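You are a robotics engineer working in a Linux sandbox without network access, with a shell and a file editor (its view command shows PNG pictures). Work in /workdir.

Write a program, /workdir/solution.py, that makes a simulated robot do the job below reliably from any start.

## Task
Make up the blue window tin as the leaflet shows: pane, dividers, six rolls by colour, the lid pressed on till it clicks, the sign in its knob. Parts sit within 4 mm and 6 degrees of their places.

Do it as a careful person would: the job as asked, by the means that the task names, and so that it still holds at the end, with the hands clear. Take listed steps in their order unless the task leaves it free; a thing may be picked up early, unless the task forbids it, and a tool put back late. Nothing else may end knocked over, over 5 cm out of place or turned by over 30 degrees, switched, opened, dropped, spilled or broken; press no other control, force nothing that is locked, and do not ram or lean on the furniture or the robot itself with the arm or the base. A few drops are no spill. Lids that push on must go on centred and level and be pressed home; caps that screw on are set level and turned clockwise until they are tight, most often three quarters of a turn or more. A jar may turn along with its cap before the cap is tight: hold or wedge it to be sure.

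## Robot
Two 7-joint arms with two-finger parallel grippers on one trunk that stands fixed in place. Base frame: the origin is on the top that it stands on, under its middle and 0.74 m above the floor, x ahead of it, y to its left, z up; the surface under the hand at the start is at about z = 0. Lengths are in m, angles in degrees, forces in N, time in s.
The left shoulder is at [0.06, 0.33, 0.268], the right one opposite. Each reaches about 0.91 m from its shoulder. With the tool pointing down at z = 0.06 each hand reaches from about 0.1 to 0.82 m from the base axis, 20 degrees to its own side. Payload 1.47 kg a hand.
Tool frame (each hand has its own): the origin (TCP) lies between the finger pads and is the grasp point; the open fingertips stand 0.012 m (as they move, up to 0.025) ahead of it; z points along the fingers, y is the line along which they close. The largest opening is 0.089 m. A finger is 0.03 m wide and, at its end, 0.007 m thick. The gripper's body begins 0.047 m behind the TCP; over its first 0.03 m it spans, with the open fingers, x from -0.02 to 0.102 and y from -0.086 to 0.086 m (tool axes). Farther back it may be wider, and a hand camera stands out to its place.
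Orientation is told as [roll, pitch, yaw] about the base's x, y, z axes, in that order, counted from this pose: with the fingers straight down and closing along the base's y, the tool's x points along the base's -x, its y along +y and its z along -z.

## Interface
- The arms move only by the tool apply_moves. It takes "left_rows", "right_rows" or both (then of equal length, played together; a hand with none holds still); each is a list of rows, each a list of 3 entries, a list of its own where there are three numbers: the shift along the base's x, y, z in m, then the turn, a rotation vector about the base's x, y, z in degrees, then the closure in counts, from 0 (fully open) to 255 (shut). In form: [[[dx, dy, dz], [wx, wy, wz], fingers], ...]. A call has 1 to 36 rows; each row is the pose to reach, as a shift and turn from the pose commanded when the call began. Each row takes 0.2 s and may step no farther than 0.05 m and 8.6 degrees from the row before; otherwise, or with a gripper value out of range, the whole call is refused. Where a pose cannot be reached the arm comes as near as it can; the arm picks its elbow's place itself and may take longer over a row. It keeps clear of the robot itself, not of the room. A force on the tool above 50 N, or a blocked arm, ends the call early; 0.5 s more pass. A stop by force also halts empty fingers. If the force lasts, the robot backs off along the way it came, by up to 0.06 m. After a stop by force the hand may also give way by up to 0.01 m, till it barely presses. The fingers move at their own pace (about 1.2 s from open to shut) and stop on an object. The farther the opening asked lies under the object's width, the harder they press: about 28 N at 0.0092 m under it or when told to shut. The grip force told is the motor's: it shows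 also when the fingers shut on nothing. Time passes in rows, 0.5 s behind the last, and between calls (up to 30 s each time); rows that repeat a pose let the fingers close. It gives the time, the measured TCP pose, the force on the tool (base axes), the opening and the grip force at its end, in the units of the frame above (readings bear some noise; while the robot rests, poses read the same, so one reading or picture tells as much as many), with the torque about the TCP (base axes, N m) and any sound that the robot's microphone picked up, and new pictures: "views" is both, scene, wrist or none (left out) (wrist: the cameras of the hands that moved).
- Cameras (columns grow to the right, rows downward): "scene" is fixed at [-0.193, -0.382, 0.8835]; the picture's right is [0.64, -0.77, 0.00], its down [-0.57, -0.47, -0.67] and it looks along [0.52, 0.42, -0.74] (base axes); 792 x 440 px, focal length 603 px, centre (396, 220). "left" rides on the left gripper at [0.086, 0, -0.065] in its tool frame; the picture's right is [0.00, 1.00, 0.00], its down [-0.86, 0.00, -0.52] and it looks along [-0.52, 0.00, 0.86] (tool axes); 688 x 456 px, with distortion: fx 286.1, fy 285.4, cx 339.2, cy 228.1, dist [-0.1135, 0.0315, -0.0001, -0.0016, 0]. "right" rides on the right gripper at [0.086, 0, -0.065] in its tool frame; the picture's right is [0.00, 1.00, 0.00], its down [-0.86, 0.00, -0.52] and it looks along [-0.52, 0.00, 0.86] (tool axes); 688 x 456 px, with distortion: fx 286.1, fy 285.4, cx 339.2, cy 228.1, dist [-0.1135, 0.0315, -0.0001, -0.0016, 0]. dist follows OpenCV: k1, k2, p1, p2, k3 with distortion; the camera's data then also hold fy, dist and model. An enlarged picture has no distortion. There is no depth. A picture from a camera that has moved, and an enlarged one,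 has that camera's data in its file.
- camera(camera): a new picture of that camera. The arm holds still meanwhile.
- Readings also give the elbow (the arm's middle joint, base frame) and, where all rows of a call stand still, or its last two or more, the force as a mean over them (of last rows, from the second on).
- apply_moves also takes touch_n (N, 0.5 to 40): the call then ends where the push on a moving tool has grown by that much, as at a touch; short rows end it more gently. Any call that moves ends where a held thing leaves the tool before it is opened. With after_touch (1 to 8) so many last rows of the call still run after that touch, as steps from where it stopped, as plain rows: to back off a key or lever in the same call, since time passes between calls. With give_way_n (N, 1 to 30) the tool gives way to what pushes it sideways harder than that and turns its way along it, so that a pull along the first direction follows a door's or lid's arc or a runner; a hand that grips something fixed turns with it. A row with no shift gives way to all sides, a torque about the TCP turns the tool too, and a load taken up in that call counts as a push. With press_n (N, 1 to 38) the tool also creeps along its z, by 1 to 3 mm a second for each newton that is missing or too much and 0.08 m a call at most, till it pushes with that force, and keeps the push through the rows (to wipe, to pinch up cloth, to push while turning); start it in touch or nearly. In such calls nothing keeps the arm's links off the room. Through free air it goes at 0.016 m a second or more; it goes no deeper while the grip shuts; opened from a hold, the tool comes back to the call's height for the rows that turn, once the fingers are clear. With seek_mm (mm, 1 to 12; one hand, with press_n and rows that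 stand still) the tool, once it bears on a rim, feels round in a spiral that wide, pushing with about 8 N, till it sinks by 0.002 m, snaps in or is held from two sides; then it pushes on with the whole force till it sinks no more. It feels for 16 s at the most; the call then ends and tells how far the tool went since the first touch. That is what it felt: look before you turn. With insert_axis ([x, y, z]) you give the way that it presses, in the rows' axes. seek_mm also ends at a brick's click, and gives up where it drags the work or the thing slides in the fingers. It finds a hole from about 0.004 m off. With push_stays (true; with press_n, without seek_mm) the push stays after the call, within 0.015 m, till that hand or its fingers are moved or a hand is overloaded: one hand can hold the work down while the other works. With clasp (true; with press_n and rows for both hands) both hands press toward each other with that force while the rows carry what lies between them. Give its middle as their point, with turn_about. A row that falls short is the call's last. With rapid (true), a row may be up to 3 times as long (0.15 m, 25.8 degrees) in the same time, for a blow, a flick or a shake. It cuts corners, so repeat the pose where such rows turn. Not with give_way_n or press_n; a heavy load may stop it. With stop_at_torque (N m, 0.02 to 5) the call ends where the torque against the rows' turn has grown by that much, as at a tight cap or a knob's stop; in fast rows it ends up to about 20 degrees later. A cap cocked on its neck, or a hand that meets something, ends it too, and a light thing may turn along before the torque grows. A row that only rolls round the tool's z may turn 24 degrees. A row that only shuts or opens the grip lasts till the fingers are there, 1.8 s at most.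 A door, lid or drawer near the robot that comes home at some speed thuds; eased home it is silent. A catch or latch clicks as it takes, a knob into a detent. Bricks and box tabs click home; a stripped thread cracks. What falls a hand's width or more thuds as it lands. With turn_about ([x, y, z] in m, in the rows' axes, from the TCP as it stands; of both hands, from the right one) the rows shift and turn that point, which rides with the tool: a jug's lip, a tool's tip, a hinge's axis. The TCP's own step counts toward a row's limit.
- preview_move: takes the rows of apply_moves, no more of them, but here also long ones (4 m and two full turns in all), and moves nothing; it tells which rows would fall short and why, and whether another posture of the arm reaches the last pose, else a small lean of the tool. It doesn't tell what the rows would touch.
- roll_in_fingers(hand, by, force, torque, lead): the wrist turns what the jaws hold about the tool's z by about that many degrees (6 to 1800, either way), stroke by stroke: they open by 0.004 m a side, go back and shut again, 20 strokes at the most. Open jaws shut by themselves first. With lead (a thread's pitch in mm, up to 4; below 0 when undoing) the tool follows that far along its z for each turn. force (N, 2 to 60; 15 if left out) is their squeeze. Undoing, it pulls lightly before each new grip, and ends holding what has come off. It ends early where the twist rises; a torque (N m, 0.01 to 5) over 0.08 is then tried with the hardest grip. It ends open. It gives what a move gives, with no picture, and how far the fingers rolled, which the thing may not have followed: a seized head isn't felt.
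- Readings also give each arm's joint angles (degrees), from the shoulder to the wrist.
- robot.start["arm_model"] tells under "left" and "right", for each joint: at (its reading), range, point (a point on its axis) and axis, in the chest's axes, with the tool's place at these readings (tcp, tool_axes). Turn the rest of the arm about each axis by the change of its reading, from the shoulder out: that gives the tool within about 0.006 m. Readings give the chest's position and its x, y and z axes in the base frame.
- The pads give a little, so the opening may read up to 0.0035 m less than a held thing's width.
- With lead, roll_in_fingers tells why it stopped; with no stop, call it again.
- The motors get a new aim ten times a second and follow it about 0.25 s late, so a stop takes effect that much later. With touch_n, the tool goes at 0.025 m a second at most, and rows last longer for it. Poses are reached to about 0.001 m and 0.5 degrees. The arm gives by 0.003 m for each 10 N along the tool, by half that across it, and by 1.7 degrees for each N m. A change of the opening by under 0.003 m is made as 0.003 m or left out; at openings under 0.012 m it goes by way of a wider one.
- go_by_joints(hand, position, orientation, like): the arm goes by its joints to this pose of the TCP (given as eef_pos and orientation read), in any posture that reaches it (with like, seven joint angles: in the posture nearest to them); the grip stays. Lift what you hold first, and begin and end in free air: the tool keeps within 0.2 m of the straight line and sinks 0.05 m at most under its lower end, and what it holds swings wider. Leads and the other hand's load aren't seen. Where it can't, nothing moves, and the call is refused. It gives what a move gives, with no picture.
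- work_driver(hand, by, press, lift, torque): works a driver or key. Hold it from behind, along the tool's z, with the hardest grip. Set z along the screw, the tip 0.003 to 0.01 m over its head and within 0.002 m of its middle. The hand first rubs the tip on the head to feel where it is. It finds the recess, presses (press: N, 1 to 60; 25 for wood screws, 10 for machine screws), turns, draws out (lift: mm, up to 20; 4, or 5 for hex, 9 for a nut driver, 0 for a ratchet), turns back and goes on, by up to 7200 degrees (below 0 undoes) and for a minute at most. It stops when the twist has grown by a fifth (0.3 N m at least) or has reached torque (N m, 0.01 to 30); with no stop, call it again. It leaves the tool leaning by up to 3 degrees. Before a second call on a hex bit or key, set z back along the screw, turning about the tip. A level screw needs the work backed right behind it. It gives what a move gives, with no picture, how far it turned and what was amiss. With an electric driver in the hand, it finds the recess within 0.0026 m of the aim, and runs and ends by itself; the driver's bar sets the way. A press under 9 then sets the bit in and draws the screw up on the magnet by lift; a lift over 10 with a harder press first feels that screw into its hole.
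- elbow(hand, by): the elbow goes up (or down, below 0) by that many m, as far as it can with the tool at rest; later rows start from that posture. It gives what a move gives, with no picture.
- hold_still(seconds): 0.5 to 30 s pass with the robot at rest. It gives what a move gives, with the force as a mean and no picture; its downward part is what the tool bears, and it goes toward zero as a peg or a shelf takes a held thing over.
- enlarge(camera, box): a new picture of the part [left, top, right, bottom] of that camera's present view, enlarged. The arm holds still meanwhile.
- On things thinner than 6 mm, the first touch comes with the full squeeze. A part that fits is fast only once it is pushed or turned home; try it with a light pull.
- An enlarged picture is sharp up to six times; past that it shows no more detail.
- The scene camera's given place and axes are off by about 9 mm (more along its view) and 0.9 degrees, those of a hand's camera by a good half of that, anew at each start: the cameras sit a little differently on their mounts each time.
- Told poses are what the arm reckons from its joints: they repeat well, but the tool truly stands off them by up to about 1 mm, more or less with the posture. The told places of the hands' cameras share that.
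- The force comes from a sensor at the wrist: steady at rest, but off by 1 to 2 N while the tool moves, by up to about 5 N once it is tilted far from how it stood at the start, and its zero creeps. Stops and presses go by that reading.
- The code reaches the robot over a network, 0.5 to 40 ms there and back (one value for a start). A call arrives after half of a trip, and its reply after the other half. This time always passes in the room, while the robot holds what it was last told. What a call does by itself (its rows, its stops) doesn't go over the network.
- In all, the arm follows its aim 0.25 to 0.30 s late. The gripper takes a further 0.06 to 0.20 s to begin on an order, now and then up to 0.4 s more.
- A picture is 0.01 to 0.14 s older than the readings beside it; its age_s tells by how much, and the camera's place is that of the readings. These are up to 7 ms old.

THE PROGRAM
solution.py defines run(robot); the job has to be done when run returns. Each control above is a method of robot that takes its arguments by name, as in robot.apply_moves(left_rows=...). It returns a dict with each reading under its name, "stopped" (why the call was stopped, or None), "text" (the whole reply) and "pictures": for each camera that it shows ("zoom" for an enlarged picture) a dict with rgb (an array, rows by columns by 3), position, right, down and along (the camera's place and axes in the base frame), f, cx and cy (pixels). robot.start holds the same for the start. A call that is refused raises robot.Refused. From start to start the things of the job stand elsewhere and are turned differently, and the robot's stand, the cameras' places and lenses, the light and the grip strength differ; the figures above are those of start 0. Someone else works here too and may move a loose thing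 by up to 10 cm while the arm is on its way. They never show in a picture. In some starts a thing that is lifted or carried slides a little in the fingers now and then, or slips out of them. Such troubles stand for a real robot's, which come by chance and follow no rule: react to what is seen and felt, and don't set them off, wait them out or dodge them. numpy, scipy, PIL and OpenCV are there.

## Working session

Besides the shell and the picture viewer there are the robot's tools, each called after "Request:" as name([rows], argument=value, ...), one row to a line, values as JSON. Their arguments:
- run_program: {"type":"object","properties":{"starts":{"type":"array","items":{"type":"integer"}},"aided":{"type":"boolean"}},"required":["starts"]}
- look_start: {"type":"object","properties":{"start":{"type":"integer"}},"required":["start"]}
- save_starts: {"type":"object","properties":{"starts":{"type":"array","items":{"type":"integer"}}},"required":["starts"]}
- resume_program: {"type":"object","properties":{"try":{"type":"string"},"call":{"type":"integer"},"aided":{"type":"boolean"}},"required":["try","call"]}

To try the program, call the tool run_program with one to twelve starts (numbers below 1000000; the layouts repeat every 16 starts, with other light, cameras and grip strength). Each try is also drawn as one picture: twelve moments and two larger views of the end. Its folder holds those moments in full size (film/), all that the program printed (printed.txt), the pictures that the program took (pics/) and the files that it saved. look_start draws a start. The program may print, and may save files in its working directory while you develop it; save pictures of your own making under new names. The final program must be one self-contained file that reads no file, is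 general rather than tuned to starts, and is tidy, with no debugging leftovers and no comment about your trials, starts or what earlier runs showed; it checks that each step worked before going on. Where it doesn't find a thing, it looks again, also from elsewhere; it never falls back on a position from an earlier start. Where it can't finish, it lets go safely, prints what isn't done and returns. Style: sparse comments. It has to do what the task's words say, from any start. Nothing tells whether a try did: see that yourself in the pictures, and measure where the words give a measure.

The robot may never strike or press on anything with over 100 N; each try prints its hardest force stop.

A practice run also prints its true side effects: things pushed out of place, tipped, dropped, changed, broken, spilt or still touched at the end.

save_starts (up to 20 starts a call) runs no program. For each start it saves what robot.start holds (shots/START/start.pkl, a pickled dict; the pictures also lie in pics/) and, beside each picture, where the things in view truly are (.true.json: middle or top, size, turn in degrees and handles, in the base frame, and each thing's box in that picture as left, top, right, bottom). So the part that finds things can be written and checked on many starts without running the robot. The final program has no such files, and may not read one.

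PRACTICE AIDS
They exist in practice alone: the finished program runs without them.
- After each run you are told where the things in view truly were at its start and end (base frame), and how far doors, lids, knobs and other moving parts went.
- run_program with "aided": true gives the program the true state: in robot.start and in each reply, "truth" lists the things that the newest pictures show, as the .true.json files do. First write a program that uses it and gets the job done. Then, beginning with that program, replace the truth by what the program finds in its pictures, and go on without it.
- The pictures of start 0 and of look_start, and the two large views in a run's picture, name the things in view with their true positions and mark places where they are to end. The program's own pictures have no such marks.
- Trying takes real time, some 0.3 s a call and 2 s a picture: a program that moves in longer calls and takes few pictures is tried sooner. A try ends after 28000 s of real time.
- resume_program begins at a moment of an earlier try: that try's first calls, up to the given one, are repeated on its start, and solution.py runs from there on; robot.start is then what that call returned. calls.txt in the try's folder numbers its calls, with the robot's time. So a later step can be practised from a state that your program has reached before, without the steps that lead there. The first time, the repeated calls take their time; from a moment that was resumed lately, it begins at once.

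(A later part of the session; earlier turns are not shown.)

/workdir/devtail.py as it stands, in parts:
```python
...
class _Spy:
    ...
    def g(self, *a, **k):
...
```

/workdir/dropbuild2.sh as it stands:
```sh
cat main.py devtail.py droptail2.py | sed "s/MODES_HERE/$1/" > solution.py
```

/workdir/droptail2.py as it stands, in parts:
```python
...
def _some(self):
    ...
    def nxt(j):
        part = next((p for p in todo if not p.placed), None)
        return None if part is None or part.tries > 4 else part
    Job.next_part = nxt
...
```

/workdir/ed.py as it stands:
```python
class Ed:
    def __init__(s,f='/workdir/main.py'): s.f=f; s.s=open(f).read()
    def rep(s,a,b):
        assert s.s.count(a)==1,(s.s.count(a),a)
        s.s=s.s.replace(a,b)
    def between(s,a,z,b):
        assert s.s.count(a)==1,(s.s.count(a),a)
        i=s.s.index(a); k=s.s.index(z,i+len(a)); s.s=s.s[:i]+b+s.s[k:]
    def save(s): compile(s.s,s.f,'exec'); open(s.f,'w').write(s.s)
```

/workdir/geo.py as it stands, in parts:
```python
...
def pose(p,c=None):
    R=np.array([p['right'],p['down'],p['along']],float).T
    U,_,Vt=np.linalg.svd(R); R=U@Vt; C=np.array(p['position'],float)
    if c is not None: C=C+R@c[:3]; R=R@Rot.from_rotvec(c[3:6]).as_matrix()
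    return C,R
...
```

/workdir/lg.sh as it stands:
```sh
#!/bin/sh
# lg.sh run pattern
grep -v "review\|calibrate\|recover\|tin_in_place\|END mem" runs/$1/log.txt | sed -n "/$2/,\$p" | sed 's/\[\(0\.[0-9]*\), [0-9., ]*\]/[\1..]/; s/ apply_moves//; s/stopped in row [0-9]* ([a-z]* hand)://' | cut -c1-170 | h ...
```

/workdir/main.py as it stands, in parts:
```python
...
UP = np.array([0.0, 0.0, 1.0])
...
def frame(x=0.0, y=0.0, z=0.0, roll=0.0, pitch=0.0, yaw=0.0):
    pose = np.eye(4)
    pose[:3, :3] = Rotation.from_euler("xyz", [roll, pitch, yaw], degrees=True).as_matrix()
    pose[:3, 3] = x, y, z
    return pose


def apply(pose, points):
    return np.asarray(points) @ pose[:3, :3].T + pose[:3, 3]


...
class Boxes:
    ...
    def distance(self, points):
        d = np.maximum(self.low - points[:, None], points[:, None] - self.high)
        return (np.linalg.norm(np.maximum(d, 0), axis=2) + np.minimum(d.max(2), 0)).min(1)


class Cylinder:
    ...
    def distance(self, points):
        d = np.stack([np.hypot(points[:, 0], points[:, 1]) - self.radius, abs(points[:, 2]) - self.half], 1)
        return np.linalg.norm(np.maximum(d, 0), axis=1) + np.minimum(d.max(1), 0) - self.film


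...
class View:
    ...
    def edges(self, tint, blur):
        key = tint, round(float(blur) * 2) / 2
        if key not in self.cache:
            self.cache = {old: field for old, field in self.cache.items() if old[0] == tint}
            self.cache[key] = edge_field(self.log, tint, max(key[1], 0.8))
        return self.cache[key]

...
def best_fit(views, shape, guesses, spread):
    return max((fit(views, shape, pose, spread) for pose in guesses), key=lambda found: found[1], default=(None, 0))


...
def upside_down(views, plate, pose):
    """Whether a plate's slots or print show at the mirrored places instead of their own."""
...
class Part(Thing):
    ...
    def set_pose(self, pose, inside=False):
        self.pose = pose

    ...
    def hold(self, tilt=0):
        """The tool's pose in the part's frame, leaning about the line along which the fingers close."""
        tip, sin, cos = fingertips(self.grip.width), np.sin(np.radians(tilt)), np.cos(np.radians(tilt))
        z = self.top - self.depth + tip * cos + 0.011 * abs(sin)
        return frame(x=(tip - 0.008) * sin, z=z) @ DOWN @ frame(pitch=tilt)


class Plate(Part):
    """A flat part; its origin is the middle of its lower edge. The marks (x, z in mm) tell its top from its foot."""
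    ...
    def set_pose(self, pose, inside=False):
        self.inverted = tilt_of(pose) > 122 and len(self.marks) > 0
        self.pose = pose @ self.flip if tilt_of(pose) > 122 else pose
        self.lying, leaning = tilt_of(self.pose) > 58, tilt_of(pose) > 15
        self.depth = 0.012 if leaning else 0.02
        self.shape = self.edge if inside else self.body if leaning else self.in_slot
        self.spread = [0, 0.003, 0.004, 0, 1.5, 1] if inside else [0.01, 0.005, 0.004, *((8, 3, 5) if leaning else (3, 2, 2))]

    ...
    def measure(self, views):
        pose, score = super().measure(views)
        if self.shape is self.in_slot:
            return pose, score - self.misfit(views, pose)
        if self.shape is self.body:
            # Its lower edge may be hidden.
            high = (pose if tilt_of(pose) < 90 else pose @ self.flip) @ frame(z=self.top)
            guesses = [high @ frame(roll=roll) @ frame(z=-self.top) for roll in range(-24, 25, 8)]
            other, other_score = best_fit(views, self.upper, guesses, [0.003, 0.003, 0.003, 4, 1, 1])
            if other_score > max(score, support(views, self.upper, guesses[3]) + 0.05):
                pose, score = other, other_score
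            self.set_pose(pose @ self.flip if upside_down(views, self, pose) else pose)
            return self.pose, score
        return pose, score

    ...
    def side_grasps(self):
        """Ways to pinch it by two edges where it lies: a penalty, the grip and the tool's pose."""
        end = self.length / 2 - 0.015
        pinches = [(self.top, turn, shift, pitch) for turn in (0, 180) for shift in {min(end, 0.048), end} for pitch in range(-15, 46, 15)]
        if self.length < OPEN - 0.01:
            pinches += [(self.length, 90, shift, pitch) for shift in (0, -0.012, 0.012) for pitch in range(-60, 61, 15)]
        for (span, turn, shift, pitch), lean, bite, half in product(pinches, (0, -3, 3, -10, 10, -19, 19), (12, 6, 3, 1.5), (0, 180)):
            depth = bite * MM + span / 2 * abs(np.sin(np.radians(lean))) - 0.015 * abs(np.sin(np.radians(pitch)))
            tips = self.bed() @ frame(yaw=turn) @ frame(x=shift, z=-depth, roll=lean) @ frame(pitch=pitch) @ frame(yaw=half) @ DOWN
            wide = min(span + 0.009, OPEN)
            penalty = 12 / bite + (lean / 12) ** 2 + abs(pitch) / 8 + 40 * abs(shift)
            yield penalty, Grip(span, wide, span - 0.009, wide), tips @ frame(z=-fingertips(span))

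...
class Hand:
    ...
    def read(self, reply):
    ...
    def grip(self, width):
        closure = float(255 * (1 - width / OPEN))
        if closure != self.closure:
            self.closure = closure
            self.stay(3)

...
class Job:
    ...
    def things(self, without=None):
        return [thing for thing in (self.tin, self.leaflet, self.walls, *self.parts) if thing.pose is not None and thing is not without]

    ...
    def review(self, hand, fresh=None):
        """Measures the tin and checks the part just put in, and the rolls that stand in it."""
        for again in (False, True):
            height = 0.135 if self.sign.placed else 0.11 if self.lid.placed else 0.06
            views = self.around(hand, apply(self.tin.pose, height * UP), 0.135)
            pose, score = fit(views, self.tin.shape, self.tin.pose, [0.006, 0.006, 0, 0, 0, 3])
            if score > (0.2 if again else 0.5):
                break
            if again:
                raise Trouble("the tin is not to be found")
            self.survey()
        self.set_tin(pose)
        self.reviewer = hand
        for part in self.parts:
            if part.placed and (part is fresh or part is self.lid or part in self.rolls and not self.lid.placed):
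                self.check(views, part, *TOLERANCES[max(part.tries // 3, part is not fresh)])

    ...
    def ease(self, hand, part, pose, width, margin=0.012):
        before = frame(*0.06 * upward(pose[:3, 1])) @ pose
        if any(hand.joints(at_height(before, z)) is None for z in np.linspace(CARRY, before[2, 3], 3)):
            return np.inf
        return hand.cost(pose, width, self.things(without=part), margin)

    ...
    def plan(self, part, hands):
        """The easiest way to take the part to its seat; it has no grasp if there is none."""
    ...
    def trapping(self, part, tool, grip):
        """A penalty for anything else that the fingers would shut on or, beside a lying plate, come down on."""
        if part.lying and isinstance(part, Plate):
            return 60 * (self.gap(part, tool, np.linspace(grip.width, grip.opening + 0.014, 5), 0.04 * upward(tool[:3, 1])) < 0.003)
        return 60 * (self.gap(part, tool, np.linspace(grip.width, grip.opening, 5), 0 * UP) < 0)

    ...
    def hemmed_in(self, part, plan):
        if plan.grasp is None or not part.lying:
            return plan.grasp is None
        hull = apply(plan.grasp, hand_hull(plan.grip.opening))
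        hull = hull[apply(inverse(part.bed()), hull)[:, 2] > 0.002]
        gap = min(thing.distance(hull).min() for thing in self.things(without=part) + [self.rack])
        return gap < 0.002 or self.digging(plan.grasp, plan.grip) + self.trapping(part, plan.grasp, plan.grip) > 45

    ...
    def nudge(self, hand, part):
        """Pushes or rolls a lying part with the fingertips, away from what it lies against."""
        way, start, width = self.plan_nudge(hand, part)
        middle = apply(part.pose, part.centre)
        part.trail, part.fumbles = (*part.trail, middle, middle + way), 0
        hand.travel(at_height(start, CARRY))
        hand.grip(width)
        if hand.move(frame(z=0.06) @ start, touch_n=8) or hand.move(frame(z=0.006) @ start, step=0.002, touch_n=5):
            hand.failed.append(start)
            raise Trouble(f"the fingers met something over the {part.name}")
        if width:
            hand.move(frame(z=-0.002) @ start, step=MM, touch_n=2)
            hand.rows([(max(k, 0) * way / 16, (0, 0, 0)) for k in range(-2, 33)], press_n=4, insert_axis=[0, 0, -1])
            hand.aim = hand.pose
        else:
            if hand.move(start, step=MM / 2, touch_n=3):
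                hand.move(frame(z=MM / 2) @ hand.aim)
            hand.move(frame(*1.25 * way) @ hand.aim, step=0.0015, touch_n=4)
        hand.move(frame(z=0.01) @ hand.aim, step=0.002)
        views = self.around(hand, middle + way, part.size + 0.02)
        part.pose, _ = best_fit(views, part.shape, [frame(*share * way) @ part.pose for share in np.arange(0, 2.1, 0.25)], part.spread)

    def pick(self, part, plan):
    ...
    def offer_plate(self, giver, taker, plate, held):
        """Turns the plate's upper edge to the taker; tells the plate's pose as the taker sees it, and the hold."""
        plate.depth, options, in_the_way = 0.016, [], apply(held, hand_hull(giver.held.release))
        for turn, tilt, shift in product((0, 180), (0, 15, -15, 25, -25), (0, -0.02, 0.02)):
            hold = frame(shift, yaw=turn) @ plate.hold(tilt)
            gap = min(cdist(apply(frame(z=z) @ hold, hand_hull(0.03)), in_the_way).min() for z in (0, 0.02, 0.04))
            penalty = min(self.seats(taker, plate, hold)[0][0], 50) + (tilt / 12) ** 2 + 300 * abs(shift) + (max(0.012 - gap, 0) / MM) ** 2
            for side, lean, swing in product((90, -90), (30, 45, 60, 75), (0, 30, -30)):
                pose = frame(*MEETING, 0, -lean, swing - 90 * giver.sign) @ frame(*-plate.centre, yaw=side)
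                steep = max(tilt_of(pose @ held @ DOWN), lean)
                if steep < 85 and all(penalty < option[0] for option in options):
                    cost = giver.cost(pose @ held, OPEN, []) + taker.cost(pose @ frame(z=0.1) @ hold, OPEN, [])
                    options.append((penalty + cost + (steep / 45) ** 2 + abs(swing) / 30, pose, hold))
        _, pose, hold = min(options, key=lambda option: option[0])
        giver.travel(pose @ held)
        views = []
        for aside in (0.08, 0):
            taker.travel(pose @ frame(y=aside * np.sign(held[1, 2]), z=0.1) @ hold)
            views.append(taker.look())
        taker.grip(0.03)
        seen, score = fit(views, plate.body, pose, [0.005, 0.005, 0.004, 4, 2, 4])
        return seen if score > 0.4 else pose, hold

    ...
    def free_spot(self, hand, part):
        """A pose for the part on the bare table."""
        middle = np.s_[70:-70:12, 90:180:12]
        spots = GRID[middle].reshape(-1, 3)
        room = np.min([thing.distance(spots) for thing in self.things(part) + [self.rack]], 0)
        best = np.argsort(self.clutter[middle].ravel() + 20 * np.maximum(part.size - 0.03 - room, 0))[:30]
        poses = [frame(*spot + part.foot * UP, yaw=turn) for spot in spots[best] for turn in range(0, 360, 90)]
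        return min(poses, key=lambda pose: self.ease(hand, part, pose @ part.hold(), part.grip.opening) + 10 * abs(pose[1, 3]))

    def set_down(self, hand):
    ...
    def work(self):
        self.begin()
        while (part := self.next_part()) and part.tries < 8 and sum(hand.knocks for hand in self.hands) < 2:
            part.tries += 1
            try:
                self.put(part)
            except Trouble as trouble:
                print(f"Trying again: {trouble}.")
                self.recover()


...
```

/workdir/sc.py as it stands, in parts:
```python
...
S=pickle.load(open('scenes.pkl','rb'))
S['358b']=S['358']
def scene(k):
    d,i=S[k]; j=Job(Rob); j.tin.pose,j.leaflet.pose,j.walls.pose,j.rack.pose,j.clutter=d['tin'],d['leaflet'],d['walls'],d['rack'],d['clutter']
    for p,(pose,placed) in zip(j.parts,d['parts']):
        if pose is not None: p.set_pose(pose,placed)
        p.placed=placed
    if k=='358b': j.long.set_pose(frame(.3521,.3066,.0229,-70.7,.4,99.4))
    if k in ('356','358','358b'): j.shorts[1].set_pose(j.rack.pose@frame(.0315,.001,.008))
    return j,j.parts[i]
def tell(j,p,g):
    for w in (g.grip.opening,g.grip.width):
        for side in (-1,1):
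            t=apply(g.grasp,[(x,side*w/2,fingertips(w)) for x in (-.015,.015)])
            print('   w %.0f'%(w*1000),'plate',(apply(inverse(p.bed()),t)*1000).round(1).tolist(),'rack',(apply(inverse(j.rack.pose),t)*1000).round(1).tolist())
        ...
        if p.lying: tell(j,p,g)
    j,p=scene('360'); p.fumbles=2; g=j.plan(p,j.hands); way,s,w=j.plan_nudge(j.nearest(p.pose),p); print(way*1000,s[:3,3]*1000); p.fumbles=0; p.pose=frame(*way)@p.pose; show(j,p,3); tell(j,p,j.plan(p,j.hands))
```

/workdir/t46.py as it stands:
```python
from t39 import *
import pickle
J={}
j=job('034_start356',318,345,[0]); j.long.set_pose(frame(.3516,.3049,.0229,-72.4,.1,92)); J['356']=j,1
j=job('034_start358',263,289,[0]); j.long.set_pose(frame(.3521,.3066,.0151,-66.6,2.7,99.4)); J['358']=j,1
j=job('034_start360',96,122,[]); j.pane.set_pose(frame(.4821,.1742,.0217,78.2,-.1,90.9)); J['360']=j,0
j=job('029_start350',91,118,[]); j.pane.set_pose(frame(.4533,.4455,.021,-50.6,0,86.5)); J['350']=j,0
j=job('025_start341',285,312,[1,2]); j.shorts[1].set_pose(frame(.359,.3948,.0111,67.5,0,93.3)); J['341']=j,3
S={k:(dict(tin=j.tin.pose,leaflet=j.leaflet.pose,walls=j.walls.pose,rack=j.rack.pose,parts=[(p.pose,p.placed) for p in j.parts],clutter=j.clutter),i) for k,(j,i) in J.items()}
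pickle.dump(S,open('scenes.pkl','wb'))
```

```bash
cd /workdir && python3 - <<'E'
from ed import Ed
e=Ed()
e.rep('''        for (span, turn, shift, pitch), lean, bite, half in product(pinches, (0, -3, 3, -10, 10, -19, 19), (12, 6, 3, 1.5), (0, 180)):
''','''        # The more the fingers lean, the deeper they must reach past the edges.
        bites = [(bite, lean) for bite, lean in product((12, 6, 3), (0, -3, 3, -10, 10, -19, 19)) if abs(lean) < 2 * bite]
        for (span, turn, shift, pitch), (bite, lean), half in product(pinches, bites, (0, 180)):
''')
e.rep('''self.trapping(part, plan.grasp, plan.grip) > 45''','''self.trapping(part, plan.grasp, plan.grip) > 7''')
e.rep('''            self.set_pose(pose @ self.flip if upside_down(views, self, pose) else pose)
''','''            sunk = min(apply(pose, self.core)[:, 2].min() - 0.0015, 0)
            self.set_pose(frame(z=-sunk) @ (pose @ self.flip if upside_down(views, self, pose) else pose))
''')
e.rep('''pose, [0.005, 0.005, 0.004, 4, 2, 4])''','''pose, [0, 0.005, 0.002, 4, 0, 4])''')
e.rep('''        self.depth = 0.012 if leaning else 0.02
''','''        self.depth, self.grip = (0.012, Plate.grip._replace(opening=0.014)) if leaning else (Plate.depth, Plate.grip)
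''')
e.rep('''        part.pose, _ = best_fit(views, part.shape, [frame(*share * way) @ part.pose for share in np.arange(0, 2.1, 0.25)], part.spread)
''','''        guesses = [frame(*share * way - fall * UP) @ part.pose for share, fall in product(np.arange(0, 2.1, 0.25), (0, 0.008, 0.016))]
        part.set_pose(best_fit(views, part.shape, guesses, part.spread)[0])
''')
e.rep('''        return min(poses, key=lambda pose: self.ease(hand, part, pose @ part.hold(), part.grip.opening) + 10 * abs(pose[1, 3]))
''','''        poses = [pose for pose in poses if min(thing.distance(apply(pose, part.core)).min() for thing in things) > 0.04] or poses
        return min(poses, key=lambda pose: self.ease(hand, part, pose @ part.hold(), part.grip.opening) + 10 * abs(pose[1, 3]))
''')
e.rep('''        middle = np.s_[70:-70:12, 90:180:12]
''','''        middle, things = np.s_[70:-70:12, 90:180:12], self.things(without=part) + [self.rack]
''')
e.rep("for thing in self.things(part) + [self.rack]], 0)","for thing in things], 0)")
e.rep("part.tries // 3","part.tries // 4")
e.rep("part.tries < 8","part.tries < 11")
e.save()
E
cat >> t46.py <<'E'
E
python3 - <<'E'
import re
s=open('/workdir/sc.py').read()
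s=s.replace("S['358b']=S['358']","S['358b']=S['358']; S['356p']=(S['356'][0],0); S['358s']=(S['358'][0],2); S['358p']=(S['358'][0],0); S['flat']=S['rails']=S['gutter']=S['356']")
s=s.replace("    return j,j.parts[i]","""    if k in ('356p','358p','358s','flat','rails','gutter'): j.shorts[1].set_pose(j.rack.pose@frame(.0315,.001,.008))
    if k in ('356p','358p'): j.pane.placed=False; j.long.set_pose(j.rack.pose@frame(0,-.05,.008))
    if k=='356p': j.pane.set_pose(frame(.4068,.3137,.0238,105.4,-.1,92.3))
    if k=='358p': j.pane.set_pose(frame(.4044,.3095,.0216,-50.6,-.1,99.2))
    if k=='358s': j.long.pose=None; j.shorts[0].set_pose(frame(.2583,.2503,.0218,72.8,.4,99.4))
    if k=='flat': j.long.set_pose(frame(.4188,.0578,.0015,91,.1,68.8))
    if k=='rails': j.shorts[0].pose=j.shorts[1].pose=None; j.long.set_pose(j.rack.pose@frame(0,-.052,.0235,-90))
    if k=='gutter': j.long.set_pose(j.rack.pose@frame(-.01,-.01,.011,67))
    return j,j.parts[i]""")
s=s[:s.index("    j,p=scene('360'); p.fumbles")]
s=s.replace("for w in (g.grip.opening,g.grip.width)","for w in (g.grip.width,)")
open('/workdir/sc.py','w').write(s)
E
python3 sc.py | cut -c1-150 | grep -v "^    \["
```

```text
== 356 [  1.28 -51.59  22.9 ]
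long divider [351.6 304.9  22.9] left cost 31 tilt 15 hemmed True 1.4s
  way [  1.4  -39.98  -0.  ] start [319.74 430.88  53.8 ] yaw -178 tilt 0 gap 15 0.4s
long divider [353.28 256.93  22.9 ] left cost 5 tilt 18 hemmed False 0.4s
   w 56 plate [[-77.0, -28.0, -12.0], [-107.0, -28.0, -12.0]] rack [[-123.7, -47.8, 13.0], [-153.7, -47.7, 13.1]]
   w 56 plate [[-77.0, 28.0, -12.0], [-107.0, 28.0, -12.0]] rack [[-123.4, 5.5, 30.0], [-153.4, 5.7, 30.0]]
== 358 [  1.67 -49.23  15.1 ]
long divider [352.1 306.6  15.1] left cost 99 tilt 5 hemmed True 0.3s
  way [-6.53 39.46  0.  ] start [346.42 177.47  53.96] yaw 99 tilt 0 gap 51 0.5s
long divider [344.26 353.96  15.1 ] left cost 6 tilt 24 hemmed False 1.7s
   w 56 plate [[77.0, 28.0, -6.0], [107.0, 28.0, -6.0]] rack [[127.3, 4.2, 29.6], [157.3, 4.2, 28.1]]
   w 56 plate [[77.0, -28.0, -6.0], [107.0, -28.0, -6.0]] rack [[126.4, -47.2, 7.3], [156.3, -47.2, 5.9]]
== 360 [  5.41 -97.75  21.7 ]
pane [482.1 174.2  21.7] left cost 23 tilt 9 hemmed True 0.3s
  way [-0.63 40.    0.  ] start [525.37  69.86  52.69] yaw 91 tilt 0 gap 24 0.3s
pane [481.35 222.19  21.7 ] left cost 8 tilt 19 hemmed False 2.1s
   w 84 plate [[55.5, 42.0, 1.8], [84.5, 42.0, -6.0]] rack [[108.9, -97.1, 25.0], [137.9, -98.7, 17.4]]
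   w 84 plate [[55.5, -42.0, 1.8], [84.5, -42.0, -6.0]] rack [[108.9, -179.3, 42.2], [137.9, -180.9, 34.6]]
== 350 [   0.6  -101.75   21.  ]
pane [453.3 445.5  21. ] left cost 5 tilt 52 hemmed False 0.3s
== 341 [ 6.17 -8.86 11.1 ]
short divider [359.  394.8  11.1] left cost 100 tilt 26 hemmed True 0.4s
  way [-2.3  39.93  0.  ] start [379.78 307.85  39.91] yaw 93 tilt 0 gap 31 0.5s
short divider [356.24 442.72  11.1 ] left cost 101 tilt 26 hemmed True 0.8s
  way [-2.3  39.93  0.  ] start [377.02 355.77  39.91] yaw -87 tilt 0 gap 31 0.5s
short divider [353.47 490.64  11.1 ] left cost 4 tilt 13 hemmed False 3.5s
   w 56 plate [[33.0, 27.6, -12.0], [63.0, 27.6, -12.0]] rack [[135.2, -13.2, 1.6], [165.2, -13.2, 1.6]]
   w 56 plate [[33.0, -27.6, -21.7], [63.0, -27.6, -21.7]] rack [[135.2, -67.9, 13.7], [165.2, -67.9, 13.7]]
== 358b [  1.67 -49.23  22.9 ]
long divider [352.1 306.6  22.9] left cost 26 tilt 22 hemmed True 0.3s
  way [  6.53 -39.46  -0.  ] start [304.46 427.49  54.05] yaw -171 tilt 0 gap 14 0.5s
long divider [359.94 259.24  22.9 ] left cost 5 tilt 19 hemmed False 0.4s
   w 56 plate [[-77.0, -28.0, -12.0], [-107.0, -28.0, -12.0]] rack [[-123.4, -46.0, 13.5], [-153.4, -46.0, 13.7]]
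   w 56 plate [[-77.0, 28.0, -12.0], [-107.0, 28.0, -12.0]] rack [[-123.4, 6.9, 32.0], [-153.4, 6.8, 32.2]]
== 356p [   7.9 -107.1   23.8]
pane [406.8 313.7  23.8] left cost 22 tilt 15 hemmed True 0.5s
  way [-1.61 39.97  0.  ] start [450.81 210.41  35.09] yaw 92 tilt 0 gap 10 0.2s
pane [404.87 361.66  23.8 ] left cost 18 tilt 19 hemmed True 0.5s
  way [-1.61 39.97  0.  ] start [448.88 258.37  35.09] yaw -178 tilt 0 gap 10 0.3s
pane [402.95 409.62  23.8 ] left cost 16 tilt 12 hemmed True 0.7s
  way [-1.61 39.97  0.  ] start [446.96 306.33  35.09] yaw -178 tilt 0 gap 56 0.3s
pane [401.02 457.58  23.8 ] left cost 16 tilt 12 hemmed True 0.8s
  way [-1.61 39.97  0.  ] start [445.03 354.29  35.09] yaw -178 tilt 0 gap 77 0.3s
   w 84 plate [[33.0, 41.9, -7.4], [63.0, 41.9, -7.4]] rack [[232.9, -105.5, 18.2], [262.9, -105.4, 18.2]]
   w 84 plate [[33.0, -41.9, -3.0], [63.0, -41.9, -3.0]] rack [[233.0, -187.5, 0.1], [263.0, -187.5, 0.2]]
== 358s [-38.73  52.44  21.8 ]
short divider [258.3 250.3  21.8] left cost 18 tilt 14 hemmed True 0.3s
  way [  6.53 -39.46  -0.  ] start [291.77 345.12  58.72] yaw -171 tilt 0 gap 2 0.8s
short divider [266.14 202.94  21.8 ] left cost 11 tilt 16 hemmed True 1.4s
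  way [  6.53 -39.46  -0.  ] start [278.88 294.29  52.22] yaw 99 tilt 0 gap 6 0.4s
short divider [273.98 155.59  21.8 ] left cost 29 tilt 20 hemmed True 4.7s
  way [39.45  6.62  0.  ] start [253.03 164.22  44.33] yaw 99 tilt 0 gap 4 0.7s
short divider [321.32 163.53  21.8 ] left cost 6 tilt 2 hemmed False 0.7s
   w 56 plate [[-33.0, -26.5, -30.2], [-63.0, -26.5, -30.2]] rack [[-167.5, -56.3, 10.7], [-197.5, -56.4, 10.9]]
   w 56 plate [[-33.0, 26.5, -12.0], [-63.0, 26.5, -12.0]] rack [[-167.6, -0.3, 12.5], [-197.6, -0.4, 12.7]]
== 358p [  -3.93 -101.31   21.6 ]
pane [404.4 309.5  21.6] left cost 11 tilt 59 hemmed False 0.3s
== flat [-248.28 -108.97    1.5 ]
long divider [418.8  57.8   1.5] right cost 12 tilt 1 hemmed False 0.2s
   w 56 plate [[-63.0, 28.0, -3.0], [-33.0, 28.0, -3.0]] rack [[-306.1, -83.9, 0.1], [-278.5, -95.8, 0.1]]
   w 56 plate [[-63.0, -28.0, -3.0], [-33.0, -28.0, -3.0]] rack [[-328.4, -135.2, -0.9], [-300.8, -147.2, -0.9]]
== rails [  0.  -52.   23.5]
long divider [352.06 303.63  23.5 ] left cost 6 tilt 0 hemmed False 0.3s
   w 56 plate [[-33.0, -28.0, -3.0], [-63.0, -28.0, -3.0]] rack [[-33.0, -52.0, 22.0], [-63.0, -52.0, 22.0]]
   w 56 plate [[-33.0, 28.0, -3.0], [-63.0, 28.0, -3.0]] rack [[-33.0, 4.0, 22.0], [-63.0, 4.0, 22.0]]
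== gutter [-10. -10.  11.]
long divider [310.49 291.98  11.  ] right cost 127 tilt 26 hemmed True 0.3s
  way [  1.58 -39.97  -0.  ] start [343.23 420.37  49.33] yaw -178 tilt 0 gap 31 1.1s
long divider [312.38 244.02  11.  ] left cost 6 tilt 13 hemmed False 0.3s
   w 56 plate [[-77.0, -27.6, -21.7], [-107.0, -27.6, -21.7]] rack [[-135.0, -69.1, 14.1], [-165.0, -69.1, 14.1]]
   w 56 plate [[-77.0, 27.6, -12.0], [-107.0, 27.6, -12.0]] rack [[-135.0, -14.5, 1.5], [-165.0, -14.5, 1.5]]
```

```bash
cd /workdir && cp main.py main_v10.py && sed -i 's/part.tries > 4/part.tries > 5/' droptail2.py && sh dropbuild2.sh "['plates','plates','plates']" && python3 -c "import solution"
```

```text
(no output)
```

Request:
run_program(starts=[356,358,366,367,369,370,371,373], aided=true)

```text
start 356: the program ran to its end; ended at 1208 s after 640 calls; force stops 0; side effects: none; picture: runs/036_start356/film.png
truly, at the start (base frame, m): blue window tin middle [0.212, -0.036, 0.045], turned -12.0 degrees; window pane middle [0.399, 0.305, 0.05], turned -88.0 degrees; long divider middle [0.349, 0.303, 0.036], turned -88.0 degrees; short divider middle [0.251, 0.269, 0.036], turned -88.0 degrees; short divider middle [0.298, 0.331, 0.036], turned -88.0 degrees; yellow sign middle [0.199, 0.296, 0.036], turned -88.0 degrees; white cracker roll middle [0.402, -0.305, 0.057], turned -71.0 degrees; white cracker roll middle [0.53, -0.477, 0.025], turned 10.0 degrees; pink cracker roll middle [0.415, -0.389, 0.057], turned -31.0 degrees; pink cracker roll middle [0.47, -0.209, 0.057], turned -111.0 degrees; green cracker roll middle [0.389, -0.221, 0.057], turned -111.0 degrees; green cracker roll middle [0.495, -0.293, 0.057], turned -44.0 degrees; blue tin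 lid middle [0.271, -0.325, 0.038], turned -81.0 degrees; cracker tin leaflet middle [0.585, 0.019, 0.133], turned -84.0 degrees; roll board middle [0.35, -0.313, 0.004], turned -81.0 degrees
truly, at the end (base frame, m): blue window tin middle [0.212, -0.035, 0.045], turned -12.0 degrees; window pane middle [0.198, -0.106, 0.046], turned -12.0 degrees; long divider middle [0.212, -0.033, 0.032], turned 168.0 degrees; short divider middle [0.25, 0.269, 0.036], turned -88.0 degrees; short divider middle [0.177, -0.025, 0.032], turned -102.0 degrees; yellow sign middle [0.199, 0.297, 0.036], turned -88.0 degrees; white cracker roll middle [0.402, -0.305, 0.057], turned -71.0 degrees; white cracker roll middle [0.53, -0.477, 0.025], turned 10.0 degrees; pink cracker roll middle [0.415, -0.389, 0.057], turned -31.0 degrees; pink cracker roll middle [0.47, -0.209, 0.057], turned -111.0 degrees; green cracker roll middle [0.389, -0.221, 0.057], turned -111.0 degrees; green cracker roll middle [0.495, -0.293, 0.057], turned -44.0 degrees; blue tin lid middle [0.271, -0.325, 0.038], turned -81.0 degrees; slotted board middle [0.299, 0.301, 0.011], turned -88.0 degrees; roll board middle [0.35, -0.313, 0.004], turned -81.0 degrees
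Trying again: the pane is not in the fingers.
Trying again: the fingers met something over the pane.
Trying again: the long divider is not in the fingers.
Trying again: the short divider is not in the fingers.
Not done: short divider, white roll, white roll, pink roll, pink roll, green roll, green roll, lid, sign

start 358: the program ran to its end; ended at 1655 s after 923 calls; force stops 0; side effects: none; picture: runs/036_start358/film.png
truly, at the start (base frame, m): blue window tin middle [0.221, 0.012, 0.045], turned -73.0 degrees; window pane middle [0.402, 0.314, 0.05], turned -81.0 degrees; long divider middle [0.353, 0.306, 0.036], turned -81.0 degrees; short divider middle [0.259, 0.26, 0.036], turned -81.0 degrees; short divider middle [0.299, 0.327, 0.036], turned -81.0 degrees; yellow sign middle [0.205, 0.282, 0.036], turned -81.0 degrees; white cracker roll middle [0.384, -0.284, 0.057], turned -73.0 degrees; white cracker roll middle [0.475, -0.358, 0.057], turned -33.0 degrees; pink cracker roll middle [0.394, -0.368, 0.057], turned -33.0 degrees; pink cracker roll middle [0.455, -0.19, 0.057], turned -113.0 degrees; green cracker roll middle [0.374, -0.199, 0.057], turned -113.0 degrees; green cracker roll middle [0.465, -0.274, 0.057], turned -73.0 degrees; blue tin lid middle [0.248, -0.308, 0.038], turned 94.0 degrees; cracker tin leaflet middle [0.579, 0.051, 0.133], turned -85.0 degrees; roll board middle [0.332, -0.29, 0.004], turned -83.0 degrees
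truly, at the end (base frame, m): blue window tin middle [0.221, 0.012, 0.045], turned -73.0 degrees; window pane middle [0.152, -0.01, 0.046], turned -73.0 degrees; long divider middle [0.223, 0.012, 0.032], turned 107.0 degrees; short divider middle [0.237, 0.368, 0.032], turned -88.0 degrees; short divider middle [0.266, 0.34, 0.036], turned -88.0 degrees; yellow sign middle [0.165, 0.304, 0.036], turned -88.0 degrees; white cracker roll middle [0.384, -0.284, 0.057], turned -73.0 degrees; white cracker roll middle [0.475, -0.358, 0.057], turned -33.0 degrees; pink cracker roll middle [0.394, -0.368, 0.057], turned -33.0 degrees; pink cracker roll middle [0.455, -0.19, 0.057], turned -113.0 degrees; green cracker roll middle [0.374, -0.199, 0.057], turned -113.0 degrees; green cracker roll middle [0.465, -0.274, 0.057], turned -73.0 degrees; blue tin lid middle [0.248, -0.308, 0.038], turned 94.0 degrees; slotted board middle [0.265, 0.308, 0.011], turned -88.0 degrees; roll board middle [0.332, -0.29, 0.004], turned -83.0 degrees
Trying again: the pane is not in the fingers.
Trying again: the long divider is not in the fingers.
Trying again: the short divider is not in the fingers.
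Trying again: the fingers met something over the short divider.
Trying again: the short divider is not in the fingers.
Trying again: the hand met something beside the short divider.
Trying again: the hand met something beside the short divider.
Not done: short divider, short divider, white roll, white roll, pink roll, pink roll, green roll, green roll, lid, sign

start 366: the program ran to its end; ended at 970 s after 524 calls; force stops 0; side effects: none; picture: runs/036_start366/film.png
truly, at the start (base frame, m): blue window tin middle [0.25, 0.144, 0.045], turned -175.0 degrees; window pane middle [0.452, 0.444, 0.05], turned -94.0 degrees; long divider middle [0.402, 0.447, 0.036], turned -94.0 degrees; short divider middle [0.3, 0.424, 0.036], turned -94.0 degrees; short divider middle [0.354, 0.48, 0.036], turned -94.0 degrees; yellow sign middle [0.252, 0.457, 0.036], turned -94.0 degrees; white cracker roll middle [0.394, -0.136, 0.057], turned -79.0 degrees; white cracker roll middle [0.477, -0.22, 0.057], turned -39.0 degrees; pink cracker roll middle [0.395, -0.221, 0.057], turned -39.0 degrees; pink cracker roll middle [0.475, -0.05, 0.057], turned -119.0 degrees; green cracker roll middle [0.393, -0.051, 0.057], turned -119.0 degrees; green cracker roll middle [0.476, -0.135, 0.057], turned -79.0 degrees; blue tin lid middle [0.216, -0.148, 0.038], turned 173.0 degrees; roll board middle [0.342, -0.137, 0.004], turned -89.0 degrees; cracker tin leaflet middle [0.612, 0.185, 0.133], turned -90.0 degrees; slotted board middle [0.352, 0.451, 0.011], turned -94.0 degrees
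truly, at the end (base frame, m): blue window tin middle [0.25, 0.144, 0.045], turned -175.0 degrees; window pane middle [0.243, 0.217, 0.046], turned -175.0 degrees; long divider middle [0.25, 0.143, 0.032], turned -175.0 degrees; short divider middle [0.286, 0.146, 0.032], turned 95.0 degrees; short divider middle [0.38, 0.477, 0.024], turned -94.0 degrees; yellow sign middle [0.25, 0.457, 0.036], turned -94.0 degrees; white cracker roll middle [0.394, -0.136, 0.057], turned -79.0 degrees; white cracker roll middle [0.477, -0.22, 0.057], turned -39.0 degrees; pink cracker roll middle [0.395, -0.221, 0.057], turned -39.0 degrees; pink cracker roll middle [0.475, -0.05, 0.057], turned -119.0 degrees; green cracker roll middle [0.393, -0.051, 0.057], turned -119.0 degrees; green cracker roll middle [0.476, -0.135, 0.057], turned -79.0 degrees; blue tin lid middle [0.216, -0.148, 0.038], turned 173.0 degrees; slotted board middle [0.35, 0.45, 0.011], turned -94.0 degrees; roll board middle [0.342, -0.137, 0.004], turned -89.0 degrees
Trying again: the pane is not in the fingers.
Trying again: the long divider is not in the fingers.
Trying again: the long divider is not in the fingers.
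Trying again: the short divider is not in the fingers.
Not done: short divider, white roll, white roll, pink roll, pink roll, green roll, green roll, lid, sign

start 367: the program ran to its end; ended at 1127 s after 599 calls; force stops 0; side effects: none; picture: runs/036_start367/film.png
truly, at the start (base frame, m): blue window tin middle [0.269, 0.061, 0.045], turned -170.0 degrees; window pane middle [0.494, 0.342, 0.05], turned -82.0 degrees; long divider middle [0.445, 0.334, 0.036], turned -82.0 degrees; short divider middle [0.35, 0.29, 0.036], turned -82.0 degrees; short divider middle [0.391, 0.357, 0.036], turned -82.0 degrees; yellow sign middle [0.296, 0.312, 0.036], turned -82.0 degrees; white cracker roll middle [0.433, -0.271, 0.057], turned -80.0 degrees; white cracker roll middle [0.544, -0.379, 0.057], turned -52.0 degrees; pink cracker roll middle [0.433, -0.356, 0.057], turned -40.0 degrees; pink cracker roll middle [0.509, -0.07, 0.025], turned 1.0 degrees; green cracker roll middle [0.438, -0.199, 0.057], turned -175.0 degrees; green cracker roll middle [0.515, -0.27, 0.057], turned -80.0 degrees; blue tin lid middle [0.301, -0.271, 0.038], turned -90.0 degrees; cracker tin leaflet middle [0.65, 0.04, 0.133], turned -90.0 degrees; roll board middle [0.381, -0.271, 0.004], turned -90.0 degrees; slotted board middle [0.395, 0.327, 0.011], turned -82.0 degrees
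truly, at the end (base frame, m): blue window tin middle [0.269, 0.06, 0.045], turned -170.0 degrees; window pane middle [0.257, 0.133, 0.046], turned -170.0 degrees; long divider middle [0.269, 0.058, 0.032], turned 10.0 degrees; short divider middle [0.304, 0.064, 0.032], turned -79.0 degrees; short divider middle [0.234, 0.052, 0.032], turned 100.0 degrees; yellow sign middle [0.296, 0.313, 0.036], turned -82.0 degrees; white cracker roll middle [0.433, -0.271, 0.057], turned -80.0 degrees; white cracker roll middle [0.544, -0.379, 0.057], turned -52.0 degrees; pink cracker roll middle [0.433, -0.356, 0.057], turned -40.0 degrees; pink cracker roll middle [0.509, -0.07, 0.025], turned 1.0 degrees; green cracker roll middle [0.438, -0.199, 0.057], turned -175.0 degrees; green cracker roll middle [0.515, -0.27, 0.057], turned -80.0 degrees; blue tin lid middle [0.301, -0.271, 0.038], turned -90.0 degrees; roll board middle [0.381, -0.271, 0.004], turned -90.0 degrees; slotted board middle [0.395, 0.327, 0.011], turned -82.0 degrees
Trying again: the pane is not in the fingers.
Trying again: the long divider is not in the fingers.
Trying again: the short divider is not in the fingers.
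Not done: white roll, white roll, pink roll, pink roll, green roll, green roll, lid, sign

start 369: the program ran to its end; ended at 810 s after 439 calls; force stops 0; side effects: none; picture: runs/036_start369/film.png
truly, at the start (base frame, m): blue window tin middle [0.264, 0.015, 0.045], turned 14.0 degrees; window pane middle [0.479, 0.307, 0.05], turned -84.0 degrees; long divider middle [0.429, 0.302, 0.036], turned -84.0 degrees; short divider middle [0.333, 0.261, 0.036], turned -84.0 degrees; short divider middle [0.376, 0.326, 0.036], turned -84.0 degrees; yellow sign middle [0.28, 0.286, 0.036], turned -84.0 degrees; white cracker roll middle [0.422, -0.288, 0.057], turned -80.0 degrees; white cracker roll middle [0.528, -0.405, 0.057], turned -15.0 degrees; pink cracker roll middle [0.441, -0.407, 0.057], turned 144.0 degrees; pink cracker roll middle [0.504, -0.203, 0.057], turned -120.0 degrees; green cracker roll middle [0.422, -0.203, 0.057], turned -120.0 degrees; green cracker roll middle [0.504, -0.288, 0.057], turned -80.0 degrees; blue tin lid middle [0.29, -0.288, 0.038], turned -90.0 degrees; roll board middle [0.37, -0.288, 0.004], turned -90.0 degrees; cracker tin leaflet middle [0.637, 0.026, 0.133], turned -89.0 degrees; slotted board middle [0.38, 0.296, 0.011], turned -84.0 degrees
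truly, at the end (base frame, m): blue window tin middle [0.263, 0.015, 0.045], turned 14.0 degrees; window pane middle [0.28, -0.056, 0.046], turned 14.0 degrees; long divider middle [0.262, 0.017, 0.032], turned -166.0 degrees; short divider middle [0.228, 0.009, 0.032], turned -76.0 degrees; short divider middle [0.373, 0.326, 0.036], turned -84.0 degrees; yellow sign middle [0.277, 0.285, 0.036], turned -84.0 degrees; white cracker roll middle [0.422, -0.288, 0.057], turned -80.0 degrees; white cracker roll middle [0.528, -0.405, 0.057], turned -15.0 degrees; pink cracker roll middle [0.441, -0.407, 0.057], turned 144.0 degrees; pink cracker roll middle [0.504, -0.203, 0.057], turned -120.0 degrees; green cracker roll middle [0.422, -0.203, 0.057], turned -120.0 degrees; green cracker roll middle [0.504, -0.288, 0.057], turned -80.0 degrees; blue tin lid middle [0.29, -0.288, 0.038], turned -90.0 degrees; roll board middle [0.37, -0.288, 0.004], turned -90.0 degrees; slotted board middle [0.376, 0.296, 0.011], turned -84.0 degrees
Trying again: the pane is not in the fingers.
Trying again: the long divider is not in the fingers.
Trying again: the short divider is not in the fingers.
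Not done: short divider, white roll, white roll, pink roll, pink roll, green roll, green roll, lid, sign

start 370: the program ran to its end; ended at 1296 s after 724 calls; force stops 0; side effects: none; picture: runs/036_start370/film.png
truly, at the start (base frame, m): blue window tin middle [0.214, 0.095, 0.045], turned 8.0 degrees; window pane middle [0.422, 0.351, 0.05], turned -92.0 degrees; long divider middle [0.372, 0.354, 0.036], turned -92.0 degrees; short divider middle [0.271, 0.328, 0.036], turned -92.0 degrees; short divider middle [0.323, 0.386, 0.036], turned -92.0 degrees; yellow sign middle [0.222, 0.36, 0.036], turned -92.0 degrees; white cracker roll middle [0.398, -0.251, 0.057], turned -78.0 degrees; white cracker roll middle [0.484, -0.332, 0.057], turned -38.0 degrees; pink cracker roll middle [0.402, -0.336, 0.057], turned -38.0 degrees; pink cracker roll middle [0.477, -0.162, 0.057], turned -118.0 degrees; green cracker roll middle [0.395, -0.166, 0.057], turned -118.0 degrees; green cracker roll middle [0.48, -0.247, 0.057], turned -78.0 degrees; blue tin lid middle [0.238, -0.22, 0.037], turned 90.0 degrees; roll board middle [0.346, -0.253, 0.004], turned -88.0 degrees; cracker tin leaflet middle [0.61, 0.082, 0.133], turned -86.0 degrees; slotted board middle [0.322, 0.356, 0.011], turned -92.0 degrees
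truly, at the end (base frame, m): blue window tin middle [0.215, 0.096, 0.045], turned 8.0 degrees; window pane middle [0.226, 0.024, 0.046], turned -172.0 degrees; long divider middle [0.214, 0.098, 0.032], turned -172.0 degrees; short divider middle [0.25, 0.103, 0.032], turned -82.0 degrees; short divider middle [0.179, 0.093, 0.032], turned 98.0 degrees; yellow sign middle [0.22, 0.36, 0.036], turned -93.0 degrees; white cracker roll middle [0.398, -0.251, 0.057], turned -78.0 degrees; white cracker roll middle [0.484, -0.332, 0.057], turned -38.0 degrees; pink cracker roll middle [0.402, -0.336, 0.057], turned -38.0 degrees; pink cracker roll middle [0.477, -0.162, 0.057], turned -118.0 degrees; green cracker roll middle [0.395, -0.166, 0.057], turned -118.0 degrees; green cracker roll middle [0.48, -0.247, 0.057], turned -78.0 degrees; blue tin lid middle [0.238, -0.22, 0.037], turned 90.0 degrees; roll board middle [0.346, -0.253, 0.004], turned -88.0 degrees; slotted board middle [0.319, 0.356, 0.011], turned -93.0 degrees
Trying again: the pane is not in the fingers.
Trying again: the pane is not in the fingers.
Trying again: the pane is not in the fingers.
Trying again: the long divider is not in the fingers.
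Trying again: the short divider is not in the fingers.
Not done: white roll, white roll, pink roll, pink roll, green roll, green roll, lid, sign

start 371: the program ran to its end; ended at 966 s after 543 calls; force stops 0; side effects: none; picture: runs/036_start371/film.png
truly, at the start (base frame, m): blue window tin middle [0.225, 0.0, 0.045], turned -155.0 degrees; window pane middle [0.433, 0.293, 0.05], turned -85.0 degrees; long divider middle [0.384, 0.288, 0.036], turned -85.0 degrees; short divider middle [0.287, 0.249, 0.036], turned -85.0 degrees; short divider middle [0.331, 0.313, 0.036], turned -85.0 degrees; yellow sign middle [0.234, 0.274, 0.036], turned -85.0 degrees; white cracker roll middle [0.41, -0.309, 0.057], turned -65.0 degrees; white cracker roll middle [0.512, -0.37, 0.057], turned -25.0 degrees; pink cracker roll middle [0.432, -0.391, 0.057], turned -25.0 degrees; pink cracker roll middle [0.496, -0.099, 0.049], turned 6.0 degrees; green cracker roll middle [0.388, -0.227, 0.057], turned -105.0 degrees; green cracker roll middle [0.489, -0.287, 0.057], turned -65.0 degrees; blue tin lid middle [0.283, -0.343, 0.038], turned -75.0 degrees; cracker tin leaflet middle [0.612, 0.076, 0.133], turned -83.0 degrees; roll board middle [0.36, -0.322, 0.004], turned -75.0 degrees; slotted board middle [0.334, 0.283, 0.011], turned -85.0 degrees
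truly, at the end (base frame, m): blue window tin middle [0.225, -0.002, 0.045], turned -155.0 degrees; window pane middle [0.194, 0.064, 0.046], turned 25.0 degrees; long divider middle [0.226, -0.003, 0.032], turned -155.0 degrees; short divider middle [0.261, 0.251, 0.032], turned -84.0 degrees; short divider middle [0.259, 0.012, 0.032], turned -65.0 degrees; yellow sign middle [0.231, 0.273, 0.036], turned -84.0 degrees; white cracker roll middle [0.41, -0.309, 0.057], turned -65.0 degrees; white cracker roll middle [0.512, -0.37, 0.057], turned -25.0 degrees; pink cracker roll middle [0.432, -0.391, 0.057], turned -25.0 degrees; pink cracker roll middle [0.496, -0.099, 0.049], turned 6.0 degrees; green cracker roll middle [0.388, -0.227, 0.057], turned -105.0 degrees; green cracker roll middle [0.489, -0.287, 0.057], turned -65.0 degrees; blue tin lid middle [0.283, -0.343, 0.038], turned -75.0 degrees; roll board middle [0.36, -0.322, 0.004], turned -75.0 degrees; slotted board middle [0.332, 0.283, 0.011], turned -84.0 degrees
Trying again: the pane is not in the fingers.
Trying again: the long divider is not in the fingers.
Trying again: the short divider is not in the fingers.
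Trying again: the short divider is not in the fingers.
Not done: short divider, white roll, white roll, pink roll, pink roll, green roll, green roll, lid, sign

start 373: the program ran to its end; ended at 845 s after 459 calls; force stops 0; side effects: none; picture: runs/036_start373/film.png
truly, at the start (base frame, m): blue window tin middle [0.234, 0.071, 0.045], turned 102.0 degrees; window pane middle [0.451, 0.394, 0.05], turned -86.0 degrees; long divider middle [0.401, 0.391, 0.036], turned -86.0 degrees; short divider middle [0.303, 0.354, 0.036], turned -86.0 degrees; short divider middle [0.349, 0.418, 0.036], turned -86.0 degrees; yellow sign middle [0.251, 0.381, 0.036], turned -86.0 degrees; white cracker roll middle [0.45, -0.246, 0.057], turned -79.0 degrees; white cracker roll middle [0.554, -0.322, 0.057], turned 82.0 degrees; pink cracker roll middle [0.452, -0.331, 0.057], turned -39.0 degrees; pink cracker roll middle [0.498, -0.03, 0.049], turned -10.0 degrees; green cracker roll middle [0.448, -0.161, 0.057], turned -119.0 degrees; green cracker roll middle [0.532, -0.244, 0.057], turned -79.0 degrees; blue tin lid middle [0.318, -0.249, 0.038], turned -89.0 degrees; cracker tin leaflet middle [0.632, 0.119, 0.133], turned -87.0 degrees; roll board middle [0.398, -0.247, 0.004], turned -89.0 degrees; slotted board middle [0.351, 0.388, 0.011], turned -86.0 degrees
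truly, at the end (base frame, m): blue window tin middle [0.234, 0.071, 0.045], turned 102.0 degrees; window pane middle [0.305, 0.086, 0.046], turned -78.0 degrees; long divider middle [0.231, 0.071, 0.032], turned 102.0 degrees; short divider middle [0.239, 0.036, 0.032], turned 12.0 degrees; short divider middle [0.321, 0.414, 0.024], turned -86.0 degrees; yellow sign middle [0.249, 0.38, 0.036], turned -86.0 degrees; white cracker roll middle [0.45, -0.246, 0.057], turned -79.0 degrees; white cracker roll middle [0.554, -0.322, 0.057], turned 82.0 degrees; pink cracker roll middle [0.452, -0.331, 0.057], turned -39.0 degrees; pink cracker roll middle [0.498, -0.03, 0.049], turned -10.0 degrees; green cracker roll middle [0.448, -0.161, 0.057], turned -119.0 degrees; green cracker roll middle [0.532, -0.244, 0.057], turned -79.0 degrees; blue tin lid middle [0.318, -0.249, 0.038], turned -89.0 degrees; slotted board middle [0.349, 0.387, 0.011], turned -86.0 degrees; roll board middle [0.398, -0.247, 0.004], turned -89.0 degrees
Trying again: the pane is not in the fingers.
Trying again: the long divider is not in the fingers.
Trying again: the short divider is not in the fingers.
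Not done: short divider, white roll, white roll, pink roll, pink roll, green roll, green roll, lid, sign
```

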